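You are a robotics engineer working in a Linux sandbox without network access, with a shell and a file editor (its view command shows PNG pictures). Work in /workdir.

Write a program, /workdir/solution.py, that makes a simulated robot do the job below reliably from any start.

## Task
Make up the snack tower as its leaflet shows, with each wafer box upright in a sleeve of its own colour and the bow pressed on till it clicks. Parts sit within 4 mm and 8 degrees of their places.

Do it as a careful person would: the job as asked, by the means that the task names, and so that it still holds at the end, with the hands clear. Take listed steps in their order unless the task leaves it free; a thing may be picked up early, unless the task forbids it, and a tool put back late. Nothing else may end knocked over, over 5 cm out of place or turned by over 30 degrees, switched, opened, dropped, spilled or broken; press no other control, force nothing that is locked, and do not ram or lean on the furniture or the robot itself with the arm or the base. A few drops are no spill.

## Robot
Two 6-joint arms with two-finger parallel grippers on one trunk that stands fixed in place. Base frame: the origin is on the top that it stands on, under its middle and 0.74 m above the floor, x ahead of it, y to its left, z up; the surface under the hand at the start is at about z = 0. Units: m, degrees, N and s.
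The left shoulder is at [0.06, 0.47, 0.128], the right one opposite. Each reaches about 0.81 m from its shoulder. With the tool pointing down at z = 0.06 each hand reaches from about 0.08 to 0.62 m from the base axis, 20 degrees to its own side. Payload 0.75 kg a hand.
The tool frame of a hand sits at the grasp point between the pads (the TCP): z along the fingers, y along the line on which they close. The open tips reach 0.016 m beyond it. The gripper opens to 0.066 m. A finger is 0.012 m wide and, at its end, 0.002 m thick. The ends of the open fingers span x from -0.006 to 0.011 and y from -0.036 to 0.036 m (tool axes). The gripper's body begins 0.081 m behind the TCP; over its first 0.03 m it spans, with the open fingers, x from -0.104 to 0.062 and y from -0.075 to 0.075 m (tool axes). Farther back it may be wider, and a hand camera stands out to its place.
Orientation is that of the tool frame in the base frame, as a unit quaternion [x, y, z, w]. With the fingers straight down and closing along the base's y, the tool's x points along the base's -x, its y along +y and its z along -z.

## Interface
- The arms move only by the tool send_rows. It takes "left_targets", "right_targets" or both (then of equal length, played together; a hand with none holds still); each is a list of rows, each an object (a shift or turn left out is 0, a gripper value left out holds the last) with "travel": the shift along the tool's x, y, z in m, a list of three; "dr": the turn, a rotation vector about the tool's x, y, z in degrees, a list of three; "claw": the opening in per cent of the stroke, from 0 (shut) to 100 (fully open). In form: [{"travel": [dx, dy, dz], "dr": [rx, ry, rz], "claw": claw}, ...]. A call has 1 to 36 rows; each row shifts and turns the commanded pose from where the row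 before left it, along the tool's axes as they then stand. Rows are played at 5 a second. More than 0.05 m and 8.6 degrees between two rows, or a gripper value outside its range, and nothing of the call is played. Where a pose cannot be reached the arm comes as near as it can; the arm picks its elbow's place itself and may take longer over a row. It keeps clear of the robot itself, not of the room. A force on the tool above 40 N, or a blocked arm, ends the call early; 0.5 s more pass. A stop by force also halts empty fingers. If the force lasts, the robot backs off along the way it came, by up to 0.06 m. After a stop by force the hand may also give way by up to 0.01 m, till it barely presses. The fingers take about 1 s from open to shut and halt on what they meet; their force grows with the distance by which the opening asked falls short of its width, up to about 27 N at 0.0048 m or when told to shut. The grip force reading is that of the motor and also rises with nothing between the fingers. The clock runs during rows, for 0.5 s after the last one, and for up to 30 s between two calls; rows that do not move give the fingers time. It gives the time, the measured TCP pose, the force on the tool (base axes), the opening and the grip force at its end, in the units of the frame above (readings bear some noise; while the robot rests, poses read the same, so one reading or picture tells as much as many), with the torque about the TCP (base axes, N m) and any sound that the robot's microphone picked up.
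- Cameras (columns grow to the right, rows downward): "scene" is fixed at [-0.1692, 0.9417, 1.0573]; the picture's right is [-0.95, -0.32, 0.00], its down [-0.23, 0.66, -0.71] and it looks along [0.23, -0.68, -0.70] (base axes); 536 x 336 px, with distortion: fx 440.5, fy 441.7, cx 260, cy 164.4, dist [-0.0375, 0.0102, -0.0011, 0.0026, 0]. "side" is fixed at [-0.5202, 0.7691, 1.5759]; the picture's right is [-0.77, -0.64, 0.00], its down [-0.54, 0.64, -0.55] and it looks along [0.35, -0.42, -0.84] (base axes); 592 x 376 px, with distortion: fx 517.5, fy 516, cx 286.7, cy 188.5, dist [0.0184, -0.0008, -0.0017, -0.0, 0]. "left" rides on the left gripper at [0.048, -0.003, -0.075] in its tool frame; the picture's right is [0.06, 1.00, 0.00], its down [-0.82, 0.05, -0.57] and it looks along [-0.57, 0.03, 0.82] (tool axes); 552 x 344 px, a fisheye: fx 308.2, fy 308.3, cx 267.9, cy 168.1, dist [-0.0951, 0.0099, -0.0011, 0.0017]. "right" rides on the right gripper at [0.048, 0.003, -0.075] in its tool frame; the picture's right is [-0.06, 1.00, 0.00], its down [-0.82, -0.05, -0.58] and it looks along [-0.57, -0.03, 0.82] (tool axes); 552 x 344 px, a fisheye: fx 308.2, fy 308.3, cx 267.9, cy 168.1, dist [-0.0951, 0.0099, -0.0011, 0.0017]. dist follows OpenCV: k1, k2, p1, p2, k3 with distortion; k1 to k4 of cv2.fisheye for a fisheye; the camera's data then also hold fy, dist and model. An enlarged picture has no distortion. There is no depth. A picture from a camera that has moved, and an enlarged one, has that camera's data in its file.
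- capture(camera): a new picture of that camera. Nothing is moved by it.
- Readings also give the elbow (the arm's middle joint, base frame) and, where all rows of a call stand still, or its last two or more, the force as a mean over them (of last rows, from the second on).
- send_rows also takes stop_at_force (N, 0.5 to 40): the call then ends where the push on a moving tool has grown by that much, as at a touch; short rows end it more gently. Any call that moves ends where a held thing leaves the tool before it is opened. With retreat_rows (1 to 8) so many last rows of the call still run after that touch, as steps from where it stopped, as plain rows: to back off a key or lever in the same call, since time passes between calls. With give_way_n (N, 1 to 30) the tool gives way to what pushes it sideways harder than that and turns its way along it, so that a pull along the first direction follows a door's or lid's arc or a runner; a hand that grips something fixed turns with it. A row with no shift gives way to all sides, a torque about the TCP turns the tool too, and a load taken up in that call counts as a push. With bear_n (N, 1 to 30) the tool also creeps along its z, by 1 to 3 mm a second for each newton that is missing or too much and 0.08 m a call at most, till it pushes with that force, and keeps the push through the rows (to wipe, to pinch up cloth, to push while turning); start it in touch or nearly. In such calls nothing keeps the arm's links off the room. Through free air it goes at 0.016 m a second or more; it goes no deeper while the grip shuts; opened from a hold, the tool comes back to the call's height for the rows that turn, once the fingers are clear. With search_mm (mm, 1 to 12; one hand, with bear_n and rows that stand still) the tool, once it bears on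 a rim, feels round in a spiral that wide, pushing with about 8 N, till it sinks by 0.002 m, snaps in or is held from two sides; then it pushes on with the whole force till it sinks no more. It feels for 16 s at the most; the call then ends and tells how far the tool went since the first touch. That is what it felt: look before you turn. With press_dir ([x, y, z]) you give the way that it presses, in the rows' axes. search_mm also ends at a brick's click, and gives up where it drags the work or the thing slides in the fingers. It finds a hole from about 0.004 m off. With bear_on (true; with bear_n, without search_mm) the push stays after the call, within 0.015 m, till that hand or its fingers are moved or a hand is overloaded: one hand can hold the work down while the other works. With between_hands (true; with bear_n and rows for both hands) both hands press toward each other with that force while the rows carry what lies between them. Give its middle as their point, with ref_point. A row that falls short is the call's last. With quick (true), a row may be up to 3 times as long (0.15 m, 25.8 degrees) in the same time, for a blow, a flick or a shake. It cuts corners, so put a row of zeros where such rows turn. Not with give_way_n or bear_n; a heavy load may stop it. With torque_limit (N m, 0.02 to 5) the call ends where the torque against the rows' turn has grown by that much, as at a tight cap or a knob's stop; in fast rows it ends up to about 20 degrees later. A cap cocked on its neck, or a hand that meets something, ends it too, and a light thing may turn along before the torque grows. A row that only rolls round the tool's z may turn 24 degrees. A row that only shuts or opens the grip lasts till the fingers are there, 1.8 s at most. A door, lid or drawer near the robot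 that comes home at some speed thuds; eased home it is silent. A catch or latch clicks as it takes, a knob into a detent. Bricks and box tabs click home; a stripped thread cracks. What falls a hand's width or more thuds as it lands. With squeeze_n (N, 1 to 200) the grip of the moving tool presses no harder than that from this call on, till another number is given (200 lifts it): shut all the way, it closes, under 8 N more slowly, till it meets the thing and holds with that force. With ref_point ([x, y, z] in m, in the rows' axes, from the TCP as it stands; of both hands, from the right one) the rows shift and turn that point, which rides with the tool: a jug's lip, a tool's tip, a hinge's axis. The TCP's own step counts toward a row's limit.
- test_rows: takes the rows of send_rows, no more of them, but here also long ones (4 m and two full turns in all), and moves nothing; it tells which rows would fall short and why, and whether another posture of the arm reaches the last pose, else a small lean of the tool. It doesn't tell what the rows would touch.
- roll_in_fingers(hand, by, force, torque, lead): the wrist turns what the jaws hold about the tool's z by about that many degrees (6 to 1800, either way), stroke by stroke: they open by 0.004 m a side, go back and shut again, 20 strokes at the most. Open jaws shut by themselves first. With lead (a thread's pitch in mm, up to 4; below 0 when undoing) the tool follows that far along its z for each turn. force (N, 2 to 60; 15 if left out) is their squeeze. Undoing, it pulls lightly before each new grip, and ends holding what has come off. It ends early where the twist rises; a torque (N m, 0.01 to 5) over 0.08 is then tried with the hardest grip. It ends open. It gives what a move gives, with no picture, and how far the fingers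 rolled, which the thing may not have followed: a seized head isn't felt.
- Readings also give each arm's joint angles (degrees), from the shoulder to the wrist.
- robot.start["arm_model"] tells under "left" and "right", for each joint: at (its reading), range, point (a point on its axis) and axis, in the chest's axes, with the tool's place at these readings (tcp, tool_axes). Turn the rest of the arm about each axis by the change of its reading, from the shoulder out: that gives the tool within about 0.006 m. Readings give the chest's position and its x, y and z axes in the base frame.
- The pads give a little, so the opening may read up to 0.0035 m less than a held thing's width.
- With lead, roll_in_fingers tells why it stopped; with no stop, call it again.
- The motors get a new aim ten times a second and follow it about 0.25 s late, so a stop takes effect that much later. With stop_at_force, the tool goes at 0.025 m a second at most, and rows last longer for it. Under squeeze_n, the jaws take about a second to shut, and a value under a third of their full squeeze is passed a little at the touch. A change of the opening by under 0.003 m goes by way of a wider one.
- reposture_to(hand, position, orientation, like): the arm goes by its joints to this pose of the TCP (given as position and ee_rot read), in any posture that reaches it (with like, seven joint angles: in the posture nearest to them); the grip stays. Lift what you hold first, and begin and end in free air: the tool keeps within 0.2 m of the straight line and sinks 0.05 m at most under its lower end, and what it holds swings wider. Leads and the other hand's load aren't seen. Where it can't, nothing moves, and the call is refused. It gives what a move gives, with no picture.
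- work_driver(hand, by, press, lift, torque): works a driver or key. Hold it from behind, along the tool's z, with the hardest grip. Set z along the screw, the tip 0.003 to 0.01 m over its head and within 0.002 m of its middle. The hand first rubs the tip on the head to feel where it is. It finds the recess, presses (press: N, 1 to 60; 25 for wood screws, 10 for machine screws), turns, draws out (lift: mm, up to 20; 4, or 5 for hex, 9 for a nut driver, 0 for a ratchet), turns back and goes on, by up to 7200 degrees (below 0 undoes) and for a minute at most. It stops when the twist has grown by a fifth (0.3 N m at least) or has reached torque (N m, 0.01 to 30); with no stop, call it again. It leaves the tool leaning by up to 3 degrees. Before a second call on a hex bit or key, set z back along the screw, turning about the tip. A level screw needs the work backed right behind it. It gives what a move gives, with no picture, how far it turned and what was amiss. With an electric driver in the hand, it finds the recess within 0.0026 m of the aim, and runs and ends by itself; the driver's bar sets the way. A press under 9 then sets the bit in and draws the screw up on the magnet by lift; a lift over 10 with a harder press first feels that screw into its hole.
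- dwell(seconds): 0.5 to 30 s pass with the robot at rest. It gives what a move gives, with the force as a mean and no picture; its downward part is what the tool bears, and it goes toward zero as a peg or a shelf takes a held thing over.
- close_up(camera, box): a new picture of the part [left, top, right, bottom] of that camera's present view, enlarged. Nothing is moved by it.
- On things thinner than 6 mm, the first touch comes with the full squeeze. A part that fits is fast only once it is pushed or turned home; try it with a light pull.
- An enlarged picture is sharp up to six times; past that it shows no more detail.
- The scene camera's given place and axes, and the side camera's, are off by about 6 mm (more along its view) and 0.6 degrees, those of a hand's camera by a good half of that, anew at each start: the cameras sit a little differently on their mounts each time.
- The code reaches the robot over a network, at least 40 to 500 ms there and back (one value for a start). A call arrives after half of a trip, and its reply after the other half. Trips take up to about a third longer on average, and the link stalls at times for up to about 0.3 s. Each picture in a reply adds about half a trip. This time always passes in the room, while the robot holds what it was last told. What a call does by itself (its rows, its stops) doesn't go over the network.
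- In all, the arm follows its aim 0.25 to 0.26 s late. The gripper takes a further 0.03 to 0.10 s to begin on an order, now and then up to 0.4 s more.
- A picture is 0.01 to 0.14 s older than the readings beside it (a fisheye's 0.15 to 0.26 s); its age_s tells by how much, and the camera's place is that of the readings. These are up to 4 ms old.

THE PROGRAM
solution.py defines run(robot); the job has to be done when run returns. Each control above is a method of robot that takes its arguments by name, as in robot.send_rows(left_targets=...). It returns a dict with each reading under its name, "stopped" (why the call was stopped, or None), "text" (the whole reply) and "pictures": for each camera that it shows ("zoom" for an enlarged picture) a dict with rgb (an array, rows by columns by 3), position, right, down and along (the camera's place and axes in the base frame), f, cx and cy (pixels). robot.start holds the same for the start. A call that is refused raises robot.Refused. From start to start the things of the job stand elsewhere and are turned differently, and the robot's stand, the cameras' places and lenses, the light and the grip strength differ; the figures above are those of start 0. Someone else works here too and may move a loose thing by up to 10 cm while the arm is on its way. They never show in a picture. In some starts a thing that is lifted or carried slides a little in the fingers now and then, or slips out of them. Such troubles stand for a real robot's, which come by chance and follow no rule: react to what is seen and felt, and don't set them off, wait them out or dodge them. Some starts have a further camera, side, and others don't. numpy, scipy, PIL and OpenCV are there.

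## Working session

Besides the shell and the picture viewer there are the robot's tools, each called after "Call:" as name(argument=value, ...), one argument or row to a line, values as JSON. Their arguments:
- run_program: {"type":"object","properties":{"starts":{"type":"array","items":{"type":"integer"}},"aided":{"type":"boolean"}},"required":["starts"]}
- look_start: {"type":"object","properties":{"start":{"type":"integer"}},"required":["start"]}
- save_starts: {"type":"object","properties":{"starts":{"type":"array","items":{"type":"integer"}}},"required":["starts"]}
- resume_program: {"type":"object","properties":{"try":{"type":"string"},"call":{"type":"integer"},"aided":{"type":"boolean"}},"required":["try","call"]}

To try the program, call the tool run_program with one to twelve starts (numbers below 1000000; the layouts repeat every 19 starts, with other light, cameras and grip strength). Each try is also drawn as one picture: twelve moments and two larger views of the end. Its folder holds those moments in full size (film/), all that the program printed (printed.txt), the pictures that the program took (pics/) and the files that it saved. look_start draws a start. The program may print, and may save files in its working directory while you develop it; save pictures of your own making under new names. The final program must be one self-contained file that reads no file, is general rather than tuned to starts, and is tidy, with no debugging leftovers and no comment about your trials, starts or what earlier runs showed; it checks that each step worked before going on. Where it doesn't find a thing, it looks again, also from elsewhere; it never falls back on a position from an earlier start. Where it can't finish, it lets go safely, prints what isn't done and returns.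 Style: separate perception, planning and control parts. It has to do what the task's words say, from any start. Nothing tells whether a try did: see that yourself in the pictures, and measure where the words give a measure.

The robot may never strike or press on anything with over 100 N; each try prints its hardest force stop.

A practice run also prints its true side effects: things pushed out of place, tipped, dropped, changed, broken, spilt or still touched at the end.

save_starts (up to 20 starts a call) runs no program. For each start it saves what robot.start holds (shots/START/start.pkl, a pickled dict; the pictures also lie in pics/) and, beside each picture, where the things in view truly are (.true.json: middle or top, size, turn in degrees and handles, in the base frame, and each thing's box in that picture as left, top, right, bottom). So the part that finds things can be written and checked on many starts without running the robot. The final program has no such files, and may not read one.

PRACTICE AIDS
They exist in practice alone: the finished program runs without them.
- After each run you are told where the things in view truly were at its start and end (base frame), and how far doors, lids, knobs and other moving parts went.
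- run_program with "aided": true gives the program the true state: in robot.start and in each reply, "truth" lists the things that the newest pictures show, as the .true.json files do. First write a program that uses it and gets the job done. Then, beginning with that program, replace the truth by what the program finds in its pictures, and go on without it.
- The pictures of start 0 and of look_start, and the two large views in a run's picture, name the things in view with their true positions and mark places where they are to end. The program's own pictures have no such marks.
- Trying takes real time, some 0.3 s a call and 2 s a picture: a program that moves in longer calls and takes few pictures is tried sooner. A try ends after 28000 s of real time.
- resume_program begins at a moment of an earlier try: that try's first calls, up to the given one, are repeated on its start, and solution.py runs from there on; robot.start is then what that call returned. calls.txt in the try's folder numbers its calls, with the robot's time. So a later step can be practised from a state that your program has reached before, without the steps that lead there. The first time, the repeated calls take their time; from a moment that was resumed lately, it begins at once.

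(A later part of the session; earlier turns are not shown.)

```bash
cd /workdir && ls && wc -l src/*.py && cat build.sh && ls runs | tail -20 && free -m
```

```text
__pycache__
a.txt
a1.py
a2.py
a3.py
a4.py
a5.py
a6.py
a7.py
b.txt
bow_side.pkl
build.sh
cal.pkl
calib_tower.py
cols.py
data.py
dev.py
devlib.py
dump.py
e1.py
e2.py
e3.py
e4.py
e5.py
e6.py
e7.py
e8.py
ed.py
eng.py
errm.py
exp
fingerfit.py
found.pkl
held.pkl
ins_stats.py
lint.py
low.pkl
mk_held.py
mk_routes.py
mon.sh
mon.txt
pics
routes.pkl
runs
seat_poses.pkl
shots
sight.pkl
solution.py
src
src_020
src_021
src_027
src_028
src_030
start0
stats.py
t1.py
t2.py
t3.py
t_ab.py
t_ab2.py
t_ab3.py
t_ab4.py
t_aim.py
t_b.py
t_body.py
t_bow.py
t_cal.py
t_cal2.py
t_cal3.py
t_col.py
t_ctl.py
t_dims.py
t_find.py
t_low.py
t_mem.py
t_open.py
t_plan.py
t_poses.py
t_route.py
t_side.py
t_side2.py
t_stock.py
t_sync.py
t_tier.py
t_track.py
tower_fits.pkl
v
vis.py
   134 src/a_geometry.py
   182 src/b_kit.py
   110 src/c_robot.py
   282 src/d_vision.py
   121 src/e_calibration.py
   233 src/f_finding.py
   446 src/g_planning.py
   171 src/h_arm.py
   188 src/i_world.py
   502 src/j_job.py
  2369 total
#!/bin/bash
# usage: build.sh [STEPS] [RESUME]  -> solution.py (dev harness)
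cd /workdir; cat src/[a-y]_*.py exp/main.py > solution.py; echo "STEPS=${1:-0}; RESUME=${2:-None}" >> solution.py; python3 -m py_compile solution.py && wc -l solution.py
028_start86
028_start87
029_start114
029_start119
029_start121
029_start122
029_start123
029_start129
030_start115
030_start116
030_start117
030_start118
030_start120
030_start124
030_start125
030_start127
030_start128
030_start130
030_start131
030_start132
               total        used        free      shared  buff/cache   available
Mem:            3987         358        3396          13         465        3628
Swap:              0           0           0
```

```bash
cd /workdir && cat src/a_geometry.py src/b_kit.py src/c_robot.py
```

```text
"""Makes up the snack tower: the wafer boxes, the upper tier, the bow and the sweet tubes, in the leaflet's order.

Models describe the kit and the robot. Perception calibrates the arms on the tower base, and finds the parts by
fitting the models to pictures from the hand cameras. Planning chooses grips, routes and viewpoints. Control carries
out the moves, checks each one, and looks over the table anew when one goes wrong.

Units are metres, radians and newtons; poses are 4 x 4 matrices in the base frame unless stated otherwise.
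"""

import copy
import itertools
from contextlib import suppress
from dataclasses import dataclass, replace
from functools import cached_property

import cv2
import numpy as np
from scipy import ndimage
from scipy.optimize import least_squares
from scipy.sparse.csgraph import dijkstra
from scipy.spatial.distance import cdist
from scipy.spatial.transform import Rotation

# ======================================================================
# Geometry helpers
# ======================================================================

DEG = np.pi / 180
UP = np.array([0.0, 0.0, 1.0])
RANDOM = np.random.default_rng(0)


def rot_x(a):
    c, s = np.cos(a), np.sin(a)
    return np.array([[1, 0, 0], [0, c, -s], [0, s, c]])


def rot_y(a):
    c, s = np.cos(a), np.sin(a)
    return np.array([[c, 0, s], [0, 1, 0], [-s, 0, c]])


def rot_z(a):
    c, s = np.cos(a), np.sin(a)
    return np.array([[c, -s, 0], [s, c, 0], [0, 0, 1]])


def rot_exp(vector):
    return cv2.Rodrigues(np.array(vector, float))[0]


def rot_log(R):
    return Rotation.from_matrix(R).as_rotvec()


def pose(p=(0, 0, 0), R=None):
    T = np.eye(4)
    T[:3, 3] = p
    if R is not None:
        T[:3, :3] = R
    return T


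def inverse(T):
    return pose(-T[:3, :3].T @ T[:3, 3], T[:3, :3].T)


def apply(T, points):
    return np.asarray(points) @ T[:3, :3].T + T[:3, 3]


def nudged(T, step):
    """T shifted by step[:3] and turned about its own origin by step[3:], in the outer axes."""
    return pose(T[:3, 3] + step[:3], rot_exp(step[3:]) @ T[:3, :3])


def shifted(T, shift):
    return pose(T[:3, 3] + shift, T[:3, :3])


def levelled(T):
    return pose(T[:3, 3], rot_z(heading(T[:, 0])))


def step_between(A, B):
    return np.r_[B[:3, 3] - A[:3, 3], rot_log(B[:3, :3] @ A[:3, :3].T)]


def unit(v):
    v = np.asarray(v, float)
    return v / (np.linalg.norm(v, axis=-1, keepdims=True) + 1e-12)


def norm(v):
    return float(np.linalg.norm(v))


def heading(v):
    return float(np.arctan2(v[1], v[0]))


def wrapped(angle, period=2 * np.pi):
    return (angle + period / 2) % period - period / 2


def grid(*axes):
    return np.stack(np.meshgrid(*axes, indexing="ij"), -1).reshape(-1, len(axes))


def spread_over(half, spacing):
    """Middles of equal cells that cover -half to half."""
    count = max(2, round(2 * half / spacing))
    return half * ((2 * np.arange(count) + 1) / count - 1)


def joined(pieces):
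    return [np.concatenate(column) for column in zip(*pieces)]


def densified(polygon, count):
    return np.concatenate([np.linspace(a, b, count, endpoint=False) for a, b in zip(polygon, np.roll(polygon, -1, 0))])


def segment(a, b):
    """Sample points along a straight line, with its direction at each."""
    a, b = np.array(a, float), np.array(b, float)
    count = int(np.clip(norm(b - a) / 0.004, 1, 16))
    return a + np.outer((np.arange(count) + 0.5) / count, b - a), np.tile(unit(b - a), (count, 1))


def circle(radius, height):
    """Sample points along a level circle, with its direction at each."""
    a = np.linspace(0, 2 * np.pi, int(np.clip(radius / 0.0007, 12, 72)), endpoint=False)
    return np.c_[radius * np.cos(a), radius * np.sin(a), 0 * a + height], np.c_[-np.sin(a), np.cos(a), 0 * a]


# ======================================================================
# Models: the parts of the kit
# ======================================================================

GREEN, ORANGE, PURPLE, RED, PINK, GOLD, WOOD, BLACK, GREY, ANY = range(10)


@dataclass
class Solid:
    """A block or a cylinder of one colour; with a wall it is an open sleeve or ring."""

    colour: int
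    frame: np.ndarray
    half: np.ndarray
    round: bool = False
    wall: float = 0.0

    def moved(self, T):
        return replace(self, frame=T @ self.frame)

    @property
    def corners(self):
        """Points round the lower and then round the upper face."""
        a = np.linspace(0, 2 * np.pi, max(16, int(self.half[0] / 0.0015)), endpoint=False)
        ring = np.c_[np.cos(a), np.sin(a)] if self.round else [(1, 1), (-1, 1), (-1, -1), (1, -1)]
        return apply(self.frame, [(x, y, z) for z in (-1, 1) for x, y in ring] * self.half)

    def hit(self, eye, rays):
        """How far each ray runs before it meets the solid (inf where it misses)."""
        origin, rays = apply(inverse(self.frame), eye), rays @ self.frame[:3, :3] + 1e-12
        middle, spread = -origin[2] / rays[:, 2], self.half[2] / np.abs(rays[:, 2])
        enter, leave = self._crossing(origin, rays, self.half)
        enter, leave = np.maximum(enter, middle - spread), np.minimum(leave, middle + spread)
        if self.wall:
            hole_enter, hole_leave = self._crossing(origin, rays, self.half - self.wall)
            enter = np.where((hole_enter < enter) & (enter < hole_leave), hole_leave, enter)
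        return np.where((0 < enter) & (enter < leave), enter, np.inf)

    def _crossing(self, origin, rays, half):
        if self.round:
            a, b = (rays[:, :2] ** 2).sum(1), rays[:, :2] @ origin[:2]
            square = b * b - a * (origin[:2] @ origin[:2] - half[0] ** 2)
            root = np.sign(square) * np.sqrt(np.abs(square))
            return (-b - root) / a, (-b + root) / a
        middle, spread = -origin[:2] / rays[:, :2], half[:2] / np.abs(rays[:, :2])
        return (middle - spread).max(1), (middle + spread).min(1)

    def distance(self, points):
        """Signed distance of points from the solid, its hole taken as filled."""
        local = np.abs(apply(inverse(self.frame), points))
        if self.round:
            local = np.stack([np.hypot(local[..., 0], local[..., 1]), 0 * local[..., 1], local[..., 2]], -1)
        excess = local - self.half * [1, 1e3 if self.round else 1, 1]
        return np.linalg.norm(np.maximum(excess, 0), axis=-1) + np.minimum(excess.max(-1), 0)

    def edges(self, eye):
        """Points along the edges and the outline as seen from the eye, with the edges' directions."""
        x, y, z = self.half
        levels = [(0, z), (0, -z)] + ([(self.wall, z)] if self.wall else [])
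        if self.round:
            origin = apply(inverse(self.frame), eye)
            turn = np.arccos(min(0.9, x / (np.hypot(*origin[:2]) + 1e-9)))
            uprights = [(x * np.cos(a), x * np.sin(a)) for a in heading(origin) + np.array([-turn, turn])]
            pieces = [circle(x - inset, level) for inset, level in levels]
        else:
            signs = np.array([(1, 1), (-1, 1), (-1, -1), (1, -1), (1, 1)])
            uprights = signs[:4] * (x, y)
            pieces = [segment([*a * (x - inset, y - inset), level], [*b * (x - inset, y - inset), level])
                      for inset, level in levels for a, b in zip(signs, signs[1:])]
        pieces += [segment([*at, -z], [*at, z]) for at in uprights]
        points, directions = joined(pieces)
        return apply(self.frame, points), directions @ self.frame[:3, :3].T

    def patches(self):
        """Points spread over the outer faces, each with its outward normal scaled by its area."""
        spacing = min(0.025, np.sqrt(np.prod(np.sort(self.half)[1:])) / 2.6)
        ticks = [spread_over(h, spacing) for h in self.half]
        pieces = []
        for axis, sign in itertools.product([2] if self.round else range(3), (-1, 1)):
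            face = grid(*[[sign * self.half[i]] if i == axis else ticks[i] for i in range(3)])
            area = 4 * self.half.prod() / self.half[axis] / len(face)
            if self.round:
                face = face[np.hypot(face[:, 0], face[:, 1]) < self.half[0]]
            if axis < 2 or not self.wall:
                pieces.append((face, np.tile(sign * area * np.eye(3)[axis], (len(face), 1))))
        if self.round:
            angle, height = grid(np.arange(12) * 30 * DEG, ticks[2]).T
            outward = np.c_[np.cos(angle), np.sin(angle), 0 * angle]
            area = 4 * np.pi * self.half[0] * self.half[2] / len(angle)
            pieces.append((outward * self.half[0] + np.outer(height, UP), outward * area))
        points, normals = joined(pieces)
        return apply(self.frame, points), normals @ self.frame[:3, :3].T


def block(colour, size, bottom, top, at=(0, 0), yaw=0.0, wall=0.0):
    half = np.array([*size, top - bottom]) / 2
    return Solid(colour, pose([*at, (bottom + top) / 2], rot_z(yaw)), half, False, wall)


def cylinder(colour, diameter, bottom, top, at=(0, 0), wall=0.0):
    return replace(block(colour, (diameter, diameter), bottom, top, at, wall=wall), round=True)


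def cast(solids, eye, rays):
    """Distance and colour of what each ray meets first."""
    distances = np.array([solid.hit(eye, rays) for solid in solids])
    colours = np.array([solid.colour for solid in solids])[distances.argmin(0)]
    nearest = distances.min(0)
    return nearest, np.where(np.isfinite(nearest), colours, ANY)


class Shape:
    """A rigid body made of solids.

    marks are the solids whose colour gives it away, rests the orientations in which it can lie on the table,
    and period the turn about its own z after which it looks the same (0 for a round thing).
    """

    def __init__(self, name, solids, marks=None, rests=(), period=2 * np.pi):
        self.name, self.solids, self.period = name, solids, period
        self.rests, self.colour = [np.eye(3), *rests], solids[0].colour
        self.corners = np.concatenate([solid.corners for solid in solids])
        self.bottom, self.top = self.corners[:, 2].min(), self.corners[:, 2].max()
        patches = [(*s.patches(), s.colour) for s in marks or solids]
        self.points, self.normals, self.colours = joined([(p, n, np.full(len(p), c)) for p, n, c in patches])

    def at(self, T):
        return [solid.moved(T) for solid in self.solids]

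    def moved(self, T):
        """The same body, described in other axes."""
        other = copy.copy(self)
        other.solids, other.corners = self.at(T), apply(T, self.corners)
        other.points, other.normals = apply(T, self.points), self.normals @ T[:3, :3].T
        return other

    def resting(self, R, xy, ground):
        """The pose with the orientation R whose lowest point touches the ground."""
        return pose([*xy, ground - (self.corners @ R[2]).min()], R)


def around(radius, angle):
    return radius * np.cos(angle), radius * np.sin(angle)


BOARD_TOP = 0.009
DISC, SLEEVE_TOP, POST_TOP = 0.008, 0.0337, 0.1103
SLEEVES = [block((ORANGE, GREEN)[k % 2], (0.0235, 0.0518), DISC, SLEEVE_TOP, around(0.0644, a), a, 0.0027)
           for k, a in enumerate((30 + 60 * np.arange(6)) * DEG)]
POST = cylinder(PINK, 0.054, DISC, POST_TOP)
BASE = Shape("tower base", [cylinder(GOLD, 0.196, 0, DISC), POST, *SLEEVES], [POST, *SLEEVES])
PEG = Shape("peg", [block(WOOD, (0.0196, 0.0196), POST_TOP, 0.121), block(WOOD, (0.013, 0.013), 0.121, 0.127)])

TRAY, RING_TOP, KNOB_TOP, PIN_TOP = 0.005, 0.026, 0.063, 0.073
RINGS = [cylinder(PINK, 0.0299, TRAY, RING_TOP, around(0.047, a), 0.0023) for a in (45 + 90 * np.arange(4)) * DEG]
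KNOB = block(PINK, (0.0278, 0.0278), TRAY, KNOB_TOP)
TIER = Shape("upper tier", [KNOB, *RINGS, cylinder(GOLD, 0.156, 0, TRAY), cylinder(WOOD, 0.007, KNOB_TOP, PIN_TOP)],
             [KNOB, *RINGS], period=90 * DEG)

GREEN_BOX, ORANGE_BOX = (Shape(f"{name} box", [block(colour, (0.016, 0.044), -0.0475, 0.0475)], None,
                               [rot_y(90 * DEG), rot_x(90 * DEG)], np.pi)
                         for name, colour in (("green", GREEN), ("orange", ORANGE)))
TUBE = Shape("tube", [cylinder(PURPLE, 0.022, -0.038, 0.038)], None, [rot_y(90 * DEG)], 0)
STEM, LOOPS = cylinder(RED, 0.0215, 0, 0.025), cylinder(RED, 0.042, 0.021, 0.04)
BOW = Shape("bow", [cylinder(RED, 0.038, 0.025, 0.037), cylinder(RED, 0.029, 0.037, 0.046), STEM], None,
            [rot_y(70 * DEG)], 0)

PLANK = block(WOOD, (0.3, 0.64), 0, BOARD_TOP)
HOLDERS = ([block(WOOD, (0.029, 0.057), BOARD_TOP, 0.021, at, wall=0.005)
            for at in grid([-0.089, 0, 0.089], [0.19, 0.275])]
           + [cylinder(WOOD, 0.035, BOARD_TOP, 0.021, (-0.109 + 0.032 * (k % 2), -0.152 - 0.047 * k), 0.005)
              for k in range(4)])
WALL_BEHIND = block(ANY, (0.1, 2.0), 0, 1.0, (0.442, 0))
BOARD = Shape("board", [PLANK, *HOLDERS, WALL_BEHIND], [PLANK])

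CARD = pose(R=rot_y(-62 * DEG))
DRAWINGS = [solid.moved(CARD) for solid in (cylinder(GOLD, 0.104, 0, 0.0005, (0.068, -0.124)),
                                            block(ORANGE, (0.04, 0.03), 0, 0.0005, (0.046, 0.044)),
                                            block(GREEN, (0.04, 0.02), 0, 0.0005, (0.045, 0.011)))]
LEAFLET = Shape("leaflet", [block(ANY, (0.3, 0.42), -0.17, 0, (0.15, 0)).moved(CARD), DRAWINGS[0]], DRAWINGS)


# ======================================================================
# Models: the robot
# ======================================================================

SIDES = {"left": 1, "right": -1}
UPPER_ARM, FOREARM, HAND = np.hypot(0.3, 0.06), 0.3, 0.2
ELBOW_BEND = np.arctan2(0.06, 0.3)
LOWEST = np.radians([-165, -98, 30, -165, 14, -165])
HIGHEST = np.radians([165, 66, 170, 165, 120, 165])
STROKE = 0.066

# Outline of one finger as its hand's camera sees it, from the inner base round the tip (y from the pad).
FINGER_OUTLINE = np.array([[-22.65, 6.15, -45], [-0.6, 0.1, 16], [9.7, 0.15, 16], [17.35, 19.95, -25],
                           [25, 30, -42], [22, 34, -62], [-20, 34, -66], [-24, 6, -62]]) / 1000


def shoulder(side):
    return np.array([0.06, 0.47 * SIDES[side], 0.128])


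def arm_points(side, q):
    """Elbow, wrist and tool orientation at the joint angles q."""
    turned = rot_z(q[0])
    forearm = turned @ rot_y(q[1] + q[2])
    elbow = shoulder(side) + turned @ rot_y(q[1] + ELBOW_BEND)[:, 2] * UPPER_ARM
    return elbow, elbow + forearm[:, 2] * FOREARM, forearm @ rot_z(q[3]) @ rot_y(q[4]) @ rot_z(q[5])


def tool_pose(side, q):
    _, wrist, R = arm_points(side, q)
    return pose(wrist + R[:, 2] * HAND, R)


def jacobian(side, q, tip=(0, 0, 0)):
    """How a point of the tool moves with each joint."""
    at = apply(tool_pose(side, q), tip)
    return np.array([apply(tool_pose(side, q + d), tip) - at for d in 1e-5 * np.eye(6)]).T / 1e-5


def joints_for(side, T):
    """Joint angles for a tool pose, elbow up; a pose out of reach gives the stretched arm."""
    wrist = T[:3, 3] - T[:3, 2] * HAND - shoulder(side)
    bend = np.arccos(np.clip((wrist @ wrist - UPPER_ARM ** 2 - FOREARM ** 2) / (2 * UPPER_ARM * FOREARM), -1, 1))
    lean = (np.arctan2(np.hypot(*wrist[:2]), wrist[2])
            - np.arctan2(FOREARM * np.sin(bend), UPPER_ARM + FOREARM * np.cos(bend)))
    M = (rot_z(heading(wrist)) @ rot_y(lean + bend)).T @ T[:3, :3]
    return np.array([heading(wrist), lean - ELBOW_BEND, bend + ELBOW_BEND, np.arctan2(M[1, 2], M[0, 2]),
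                     np.arccos(np.clip(M[2, 2], -1, 1)), np.arctan2(M[2, 1], -M[2, 0])])


def within_limits(q):
    return bool(np.all((LOWEST < q) & (q < HIGHEST)))


def pointing_down(yaw=0.0, tilt=0.0):
    """Fingers down and the camera looking along yaw; a negative tilt swings the fingertips that way."""
    return rot_z(yaw) @ np.diag([-1.0, 1.0, -1.0]) @ rot_y(tilt)


def finger_outlines(opening):
    return [(FINGER_OUTLINE + [0, opening / 2, 0]) * [1, sign, 1] for sign in (1, -1)]


def finger_points(opening):
    """Points on the outside of both fingers."""
    z = np.array([16, 10, 3, -5, -14, -24, -35, -45, -60])
    far, near = np.maximum(-0.6 - 0.361 * (16 - z), -24), 9.7 + 0.186 * (16 - z)
    thickness = np.interp(-z, [-16, 3, 25, 45], [2, 12, 20, 30])
    one = np.concatenate([np.c_[far + u * (near - far), v * thickness, z] for u, v in grid([0, 0.5, 1], [0, 1])]) / 1000
    return np.concatenate([(one + [0, opening / 2, 0]) * [1, sign, 1] for sign in (1, -1)])


def spanning(x, y, z):
    """A black block from its extents in millimetres."""
    low, high = np.array([x, y, z]).T / 1000
    return Solid(BLACK, pose((low + high) / 2), (high - low) / 2)


def lattice(solid, spacing):
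    """Points all over the surface of a block."""
    points = grid(*[np.linspace(-1, 1, int(2 * half / spacing) + 2) for half in solid.half])
    return apply(solid.frame, points[np.abs(points).max(1) == 1] * solid.half)


HAND_BLOCKS = [spanning((-20, 18), (-75, 75), (-88, -64)), spanning((-39, 62), (-23, 23), (-92, -69)),
               spanning((-113, -39), (-23, 23), (-134, -92)), spanning((-39, 25), (-35, 35), (-230, -90))]
HAND_POINTS = np.concatenate([lattice(solid, 0.028) for solid in HAND_BLOCKS])
ROBOT_STAND = [cylinder(BLACK, 0.108, 0, 0.07), cylinder(BLACK, 0.05, 0, 0.8)] + [
    cylinder(BLACK, diameter, 0, height, shoulder(side)[:2])
    for side in SIDES for diameter, height in ((0.2, 0.015), (0.12, 0.16))]
# The space round an arm's foot that the robot will not let its hand enter: the radius every 15 degrees, and the height.
FOOT_RADII, FOOT_HEIGHT = np.array([111, 116, 122, 119, 114, 105, 114, 120, 123]) / 1000, 0.09


def foot_gap(side, points):
    """The room between some points and that space; since nothing solid is there, an overlap counts for less."""
    x, y, z = (points - shoulder(side) * [1, 1, 0]).T
    radii = np.interp(np.abs(np.arctan2(y, x)) / (15 * DEG), np.arange(len(FOOT_RADII)), FOOT_RADII)
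    gap = np.maximum(np.hypot(x, y) - radii, z - FOOT_HEIGHT).min()
    return max(gap, 0.4 * gap)


def arm_solids(side, q, opening):
    """The hand, the fingers and the forearm as obstacles."""
    pad, elbow = 1000 * opening / 2, arm_points(side, q)[0]
    fingers = [spanning((-12, 16), across, (-64, 16)) for across in ((pad, pad + 16), (-pad - 16, -pad))]
    forearm = cylinder(BLACK, 0.08, 0, FOREARM).moved(pose(elbow, rot_z(q[0]) @ rot_y(q[1] + q[2])))
    return [solid.moved(tool_pose(side, q)) for solid in HAND_BLOCKS + fingers] + [forearm]
```

```bash
cd /workdir && cat src/h_arm.py src/i_world.py
```

```text
# ======================================================================
# Control: one arm, with its sag and the play in its joints
# ======================================================================

FRICTION = np.radians([0.25, 0.9, 0.6, 0.25, 0.25, 0.25])
AT_REST = np.radians([0.05, 0.07, 0.08, 0.15, 0.12, 0.35])
LEFT_ALONE = np.radians([0.17, 0.14, 0.14, 0.22, 0.15, 0.4])
LIFTING, STEERING = [1, 2], [3, 4]
STILL = {"travel": [0.0, 0.0, 0.0]}
# A change of the opening by this much tells that the held part slides in the fingers.
SLIDING = 0.0008
# The upward force that friction alone shows in a descent, how much more tells of a touch, and the hardest press.
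FREE_DESCENT, TOUCH, PRESS = 3.0, 5.5, 12.0
# The stiffness of the stretched arm, in newtons a metre.
SOFTEST = 450


def rows_along(poses):
    """Rows that take the commanded pose through these poses."""
    steps = [inverse(a) @ b for a, b in zip(poses, poses[1:])]
    return [{"travel": T[:3, 3].tolist(), "dr": np.degrees(rot_log(T[:3, :3])).tolist()} for T in steps]


class Arm:
    """Moves one arm. Paths are given in true joint angles; `aim` is what the robot was last told."""

    def __init__(self, robot, side, sounds):
        self.robot, self.side, self.sounds = robot, side, sounds
        self.take(robot.start)
        self.eye = HandEye(side, inverse(tool_pose(side, self.read)) @ camera_pose(robot.start["pictures"][side]))
        self.aim, self.trim, self.load = self.read, np.zeros((2, 6)), None

    def take(self, reply):
        """Keeps the readings; the TCP's position reads finer than the joint angles and refines them."""
        mirror = -SIDES[self.side]
        self.posture = [float(angle) for angle in reply[f"{self.side}_joint angles"]]
        q = np.radians(self.posture)[[0, 1, 3, 4, 5, 6]] * [mirror, 1, 1, mirror, 1, mirror]
        J, error = jacobian(self.side, q), reply[f"{self.side}_position"] - tool_pose(self.side, q)[:3, 3]
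        self.read = q + J.T @ np.linalg.solve(J @ J.T + 0.1 ** 2 * np.eye(3), error)
        self.opening, self.upthrust = reply[f"{self.side}_gripper_width"], reply[f"{self.side}_ft_force"][2]
        self.sounds.add(str(reply.get("heard")))

    @property
    def clicked(self):
        return any("snap" in sound or "click" in sound for sound in self.sounds)

    @property
    def joints(self):
        return self.read + self.eye.offsets

    @property
    def tool(self):
        return tool_pose(self.side, self.joints)

    def lead(self, q, way):
        """How far the aim must lie from the joints for them to stand at q, arriving in the given directions."""
        reach = np.hypot(*(arm_points(self.side, q)[1] - shoulder(self.side))[:2])
        sag = np.radians([0, 2.9 * reach, 0.35, 0, 0, 0])
        return way * FRICTION - sag + self.trim[0] * (1 - way) / 2 + self.trim[1] * (1 + way) / 2

    def send(self, rows, **options):
        try:
            reply = self.robot.send_rows(**{f"{self.side}_targets": rows}, **options)
        except self.robot.Refused as refusal:
            raise Trouble(f"the {self.side} arm refused a move: {refusal}") from refusal
        self.take(reply)
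        if reply["stopped"]:
            self.aim = self.read
            raise Trouble(f"the {self.side} arm stopped: {reply['stopped']}")

    def aim_at(self, *stops):
        """Takes the aim through some joint angles."""
        aims = [self.aim]
        for stop in stops:
            aims += joint_steps(self.side, aims[-1], stop, 0.048, 8.3 * DEG)
        rows = rows_along([tool_pose(self.side, aim) for aim in aims]) + [STILL] * (2 if len(aims) > 4 else 1)
        for first in range(0, len(rows), 36):
            self.send(rows[first:first + 36])
        self.aim = aims[-1]

    def follow(self, path, free=True):
        """Goes through a list of joint angles; in free air it learns from where the joints come to rest."""
        stops, last = [], self.read
        for q in np.array(path) - self.eye.offsets:
            way = np.sign(q - last) * (np.abs(q - last) > (AT_REST if free else LEFT_ALONE))
            last = np.where(way, q, last)
            stops.append(last + self.lead(last, way))
        self.aim_at(*stops)
        error = self.aim - self.read - self.lead(self.read, way)
        if free and np.abs(error).max() < 2 * DEG:
            rate = 0.1 * np.abs(way) + 0.35 * np.array([way < 0, way > 0])
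            self.trim = np.clip(self.trim + rate * error, -DEG, DEG)

    def relax(self):
        """Takes back the push on whatever the hand has met."""
        self.follow([self.joints], free=False)

    def settle(self, goal, tip=(0, 0, 0), tolerance=0.001, tries=8):
        """Repeats small moves till a point of the tool lies over its place."""
        for attempt in range(tries):
            miss = apply(self.tool, tip) - apply(goal, tip)
            if norm(miss[:2]) < tolerance and abs(miss[2]) < 0.0025 and norm(step_between(self.tool, goal)[3:]) < DEG:
                return
            if attempt > 1 and norm(miss) > 0.01:
                self.rise(0.03)
                raise Trouble(f"the {self.side} hand is held up")
            self.follow(straight(self.side, self.tool, goal))

    def lower(self, goal, step, beyond=0.0, force=TOUCH, tip=(0, 0, 0), rim=np.inf):
        """Sinks step by step to a goal's height or so far beyond it, and gives how far above the goal it ends.

        It ends early at a click, where it pushes with that force, or where the held part slides. The wrist steers
        the tip over its place till it passes the rim, which is that high above the goal.
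        """
        start, planned, opening = self.tool, self.joints, self.opening
        way = np.sign(joints_for(self.side, shifted(start, -UP * 0.015)) - planned)
        down, pauses, felt = 0.0, 0, [FREE_DESCENT]
        self.sounds.clear()
        while pauses < 9 and not self.clicked and abs(self.opening - opening) < SLIDING:
            left, behind = self.tool[2, 3] - goal[2, 3] + beyond, self.tool[2, 3] - start[2, 3] + down
            if left < 0.001 or max(felt[-1] - max(FREE_DESCENT, np.median(felt)), SOFTEST * behind) > force:
                break
            miss = apply(goal, tip) - apply(self.tool, tip)
            above, aside = -miss[2] - rim, norm(miss[:2])
            if 0.001 < above < 0.007 and aside > (0.001 if pauses < 6 else 0.002):
                pauses += 1
            else:
                down += np.clip(left, 0.002, step)
            q = joints_for(self.side, shifted(start, -UP * down))
            aim, planned = self.aim + q - planned, q
            aim[LIFTING] = (q - self.eye.offsets + self.lead(q, way))[LIFTING]
            if above > -0.003:
                aim[STEERING] += 0.6 * np.linalg.solve(jacobian(self.side, q, tip)[:2, STEERING], miss[:2])
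            self.aim_at(aim)
            felt.append(self.upthrust)
        return self.tool[2, 3] - goal[2, 3]

    def rise(self, height):
        """Goes straight up, by that height or as far as it reaches."""
        path = straight(self.side, self.tool, shifted(self.tool, UP * height), 0.008)
        self.follow([q for q in path if q[2] > LOWEST[2] - 6 * DEG] or [self.joints], free=False)

    def set_fingers(self, opening, **options):
        self.send([{**STILL, "claw": float(100 * min(1, opening / STROKE))}, STILL], **options)

    def shut(self, **options):
        """Closes the fingers, and gives the width of what they hold."""
        self.set_fingers(0, **options)
        return self.opening

    def synchronise(self):
        """Tells the robot the aim outright, since its own drifts over many rows and is unknown after a stop."""
        T = tool_pose(self.side, self.aim)
        with suppress(self.robot.Refused):
            self.take(self.robot.reposture_to(hand=self.side, position=T[:3, 3].tolist(), like=self.posture,
                                              orientation=Rotation.from_matrix(T[:3, :3]).as_quat().tolist()))
            self.trim = np.zeros((2, 6))

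    def shoot(self):
        reply = self.robot.capture(camera=self.side)
        self.sounds.add(str(reply.get("heard")))
        return Shot(reply["pictures"][self.side], self.read, self.opening)

    def look(self):
        return self.eye.view(self.shoot())

    @property
    def solids(self):
        return arm_solids(self.side, self.joints, self.opening)


# ======================================================================
# Perception: what is known of the tower and the table
# ======================================================================

HOVER = 0.014
LOW_THINGS = block(ANY, (1.0, 1.3), 0, 0.14, (0.3, 0))
FAR_THINGS = block(ANY, (0.4, 0.7), 0, 0.28, (0.7, 0))
NEAREST_WALL = WALL_BEHIND.moved(pose([0.24, 0, 0]))


@dataclass(eq=False)
class Seat:
    """A part's place on its host; it is entered straight down over the depth."""

    shape: Shape
    host: Thing
    local: np.ndarray
    depth: float
    filled: bool = False

    @property
    def pose(self):
        return self.host.pose @ self.local

    @property
    def entry(self):
        return self.depth + HOVER

    @property
    def rises(self):
        return 0.002, self.depth + HOVER / 2

    def miss(self, T):
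        """How far a part at T is from sitting here, in metres and radians; it cannot truly be too deep."""
        local = inverse(self.pose) @ T
        turn = abs(wrapped(heading(local[:, 0]), self.shape.period)) if self.shape.period else 0.0
        return norm([*local[:2, 3], max(local[2, 3], -0.4 * local[2, 3])]), max(turn, np.arccos(min(1, local[2, 2])))


def seat_in(socket, shape, host):
    return Seat(shape, host, socket.frame @ pose(UP * (shape.top - socket.half[2])), 2 * socket.half[2])


class World:
    """The tower with its seats in the leaflet's order, the loose parts and the things around them."""

    def __init__(self):
        self.base, self.tier = Thing(BASE, np.eye(4)), Thing(TIER, np.eye(4))
        self.steps = [
            [seat_in(sleeve, GREEN_BOX if sleeve.colour == GREEN else ORANGE_BOX, self.base) for sleeve in SLEEVES],
            [Seat(TIER, self.base, pose(UP * POST_TOP), PEG.top - POST_TOP)],
            [Seat(BOW, self.tier, pose(UP * KNOB_TOP), PIN_TOP - KNOB_TOP)],
            [seat_in(ring, TUBE, self.tier) for ring in RINGS],
        ]
        self.seats, self.tier_seat = sum(self.steps, []), self.steps[1][0]
        self.loose, self.board, self.leaflet, self.ground = [], None, None, None

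    @property
    def open_seats(self):
        """The empty seats of the first step that is not finished."""
        return next(filter(None, ([seat for seat in step if not seat.filled] for step in self.steps)), [])

    @property
    def placed(self):
        return {seat: self.tier if seat is self.tier_seat else Thing(seat.shape, seat.pose)
                for seat in self.seats if seat.filled}

    @property
    def tower(self):
        return [self.base, Thing(PEG, self.base.pose), *self.placed.values()]

    @property
    def things(self):
        return [*self.tower, *filter(None, (self.board, self.leaflet)), *self.loose] if self.board else []

    @property
    def tower_top(self):
        return max(solid.corners[:, 2].max() for solid in solids_of(self.tower))

    @property
    def unsure(self):
        """The space that things may take up while it is not known where they are."""
        tall = cylinder(ANY, 0.3, 0, self.tower_top, self.base.pose[:2, 3]) if self.board else NEAREST_WALL
        return [LOW_THINGS, tall] + [FAR_THINGS] * (self.leaflet is None)

    def missing(self, shape):
        """How many parts of this shape are neither on the tower nor known to lie about."""
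        return (sum(seat.shape is shape and not seat.filled for seat in self.seats)
                - sum(thing.shape is shape for thing in self.loose))

    def grounded(self, thing):
        """The thing set on the board or the table, if it seems to be near that."""
        ground = BOARD_TOP * (PLANK.distance(apply(inverse(self.board.pose), thing.pose[:3, 3]) * [1, 1, 0]) < 0.001)
        T = levelled(thing.pose) if thing.pose[2, 2] > 0.998 else thing.pose
        T = thing.shape.resting(T[:3, :3], T[:2, 3], ground)
        return replace(thing, pose=T) if -0.006 < T[2, 3] - thing.pose[2, 3] < 0.008 else thing

    def shift_tower(self, host, T):
        """Takes a new pose of the base or the tier, and moves the other one along."""
        change = T @ np.linalg.inv(host.pose)
        self.base.pose, self.tier.pose = change @ self.base.pose, change @ self.tier.pose

    def sight_host(self, host, view, hidden_by=()):
        """The pose of the base or the tier as this view shows it, or None."""
        others = solids_of(thing for thing in self.tower if thing is not host) + list(hidden_by)
        fit = fit_edges(shape_edges(host.shape, others), host.pose, [view], doubt(0.004, 2, 0.002, 0.5),
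                        (12, 8, 5, 3, 2), levelled(host.pose))
        return fit.pose if fit.quality > (0.36 if fit.samples > 60 else 0.5) and fit.samples > 24 else None

    def follow_host(self, host, view, hidden_by):
        """Moves the tower to where this view shows it, and tells whether it does."""
        seen = self.sight_host(host, view, hidden_by)
        if seen is not None:
            self.shift_tower(host, seen)
        return seen is not None

    def find_tower(self, views):
        """Finds the tower as built so far, which may have been moved."""
        solids = [solid.moved(inverse(self.base.pose)) for thing in self.tower if thing.shape is not PEG
                  for solid in thing.solids]
        whole = Shape("tower", solids, [solid for solid in solids if solid.colour not in (GOLD, WOOD)])
        x, y, yaw = *self.base.pose[:2, 3], heading(self.base.pose[:, 0])
        views, near = nearest_views(views, self.base.middle), np.arange(-0.12, 0.121, 0.015)

        def fit_from(T):
            return fit_edges(shape_edges(whole), T, views, doubt(0.005, 4, 0.0003, 0.1), (10, 6, 3, 2))

        fit = fit_from(pose([x, y, BOARD_TOP], rot_z(yaw)))
        poses = level_poses(x + near, y + near, BOARD_TOP, yaw + np.radians([-40, -20, 0, 20, 40]))
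        poses = ranked(whole, poses, views) if fit.quality < 0.3 else []
        for _ in range(4):
            if fit.quality < 0.3:
                start = climb(whole, poses[0], views, doubt(0.008, 8, 0, 0))[0]
                fit = max(fit, fit_from(start), key=lambda fit: fit.quality)
                poses = poses[np.linalg.norm(poses[:, :3, 3] - poses[0, :3, 3], axis=1) > 0.03]
        if fit.quality < 0.2:
            raise Trouble("the tower does not show")
        self.shift_tower(self.base, fit.pose)

    def review_tower(self, views):
        """Finds the tower, and empties the seats whose parts do not show; the bow is fast once it has clicked."""
        self.find_tower(views)
        unaccounted = [Thing(TIER, self.tier_seat.pose)] * self.missing(TIER)
        for seat, thing in self.placed.items():
            others = [other for other in self.tower + unaccounted if norm(other.pose - thing.pose) > 1e-9]
            seat.filled = seat.shape is BOW or open_match(thing, nearest_views(views, thing.middle), others) > -0.4

    def take_stock(self, views):
        """Brings all that is known up to date with views of the whole table."""
        self.review_tower(views)
        for view in views:
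            view.explain(solids_of(self.tower))
        self.board, leaflet = Thing(BOARD, find_board(views, self.base).pose), find_leaflet(views)
        self.leaflet = Thing(LEAFLET, leaflet.pose) if leaflet.quality > 0.35 else self.leaflet
        kept = [confirm(thing, nearest_views(views, thing.middle), self.things, 0.0007) for thing in self.loose]
        self.loose = [self.grounded(thing) for thing in kept if thing]
        for view in views:
            view.explain(solids_of(self.loose))
        for seat in self.open_seats:
            showing = nearest_views(views, seat.pose[:3, 3])
            thing = self.missing(seat.shape) and confirm(Thing(seat.shape, seat.pose), showing, self.things, 0.005)
            if thing:
                if seat.shape is BOW or not self.accept(seat, thing.pose):
                    self.loose.append(thing)
                for view in views:
                    view.explain(thing.solids)
        for shape in GRIPS:
            self.loose += map(self.grounded, find_parts(shape, self.missing(shape), views, self.things))
        near = np.arange(-0.14, 0.141, 0.008)
        tower = self.base.pose[0, 3] + near, self.base.pose[1, 3] + near, np.arange(0.025, self.tower_top, 0.012)
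        for shape in {seat.shape for seat in self.open_seats}:
            self.loose += find_parts(shape, self.missing(shape), views, self.things, tower, tumbled_poses)
        self.ground = level_ground(views, self.board, [thing for thing in self.loose if not thing.lying])

    def accept(self, seat, T):
        """Counts a seat as filled if a part at T sits in it."""
        distance, angle = seat.miss(T)
        seat.filled = distance < 0.005 and angle < 8 * DEG
        if seat.filled and seat is self.tier_seat:
            self.tier.pose = T
        return seat.filled

    def leads(self, views):
        """Places where the colour of a missing part shows."""
        places = [seed for shape in GRIPS if self.missing(shape) for seed in seeds(shape.colour, views)[:4]]
        return np.reshape(places, (-1, 3))
```

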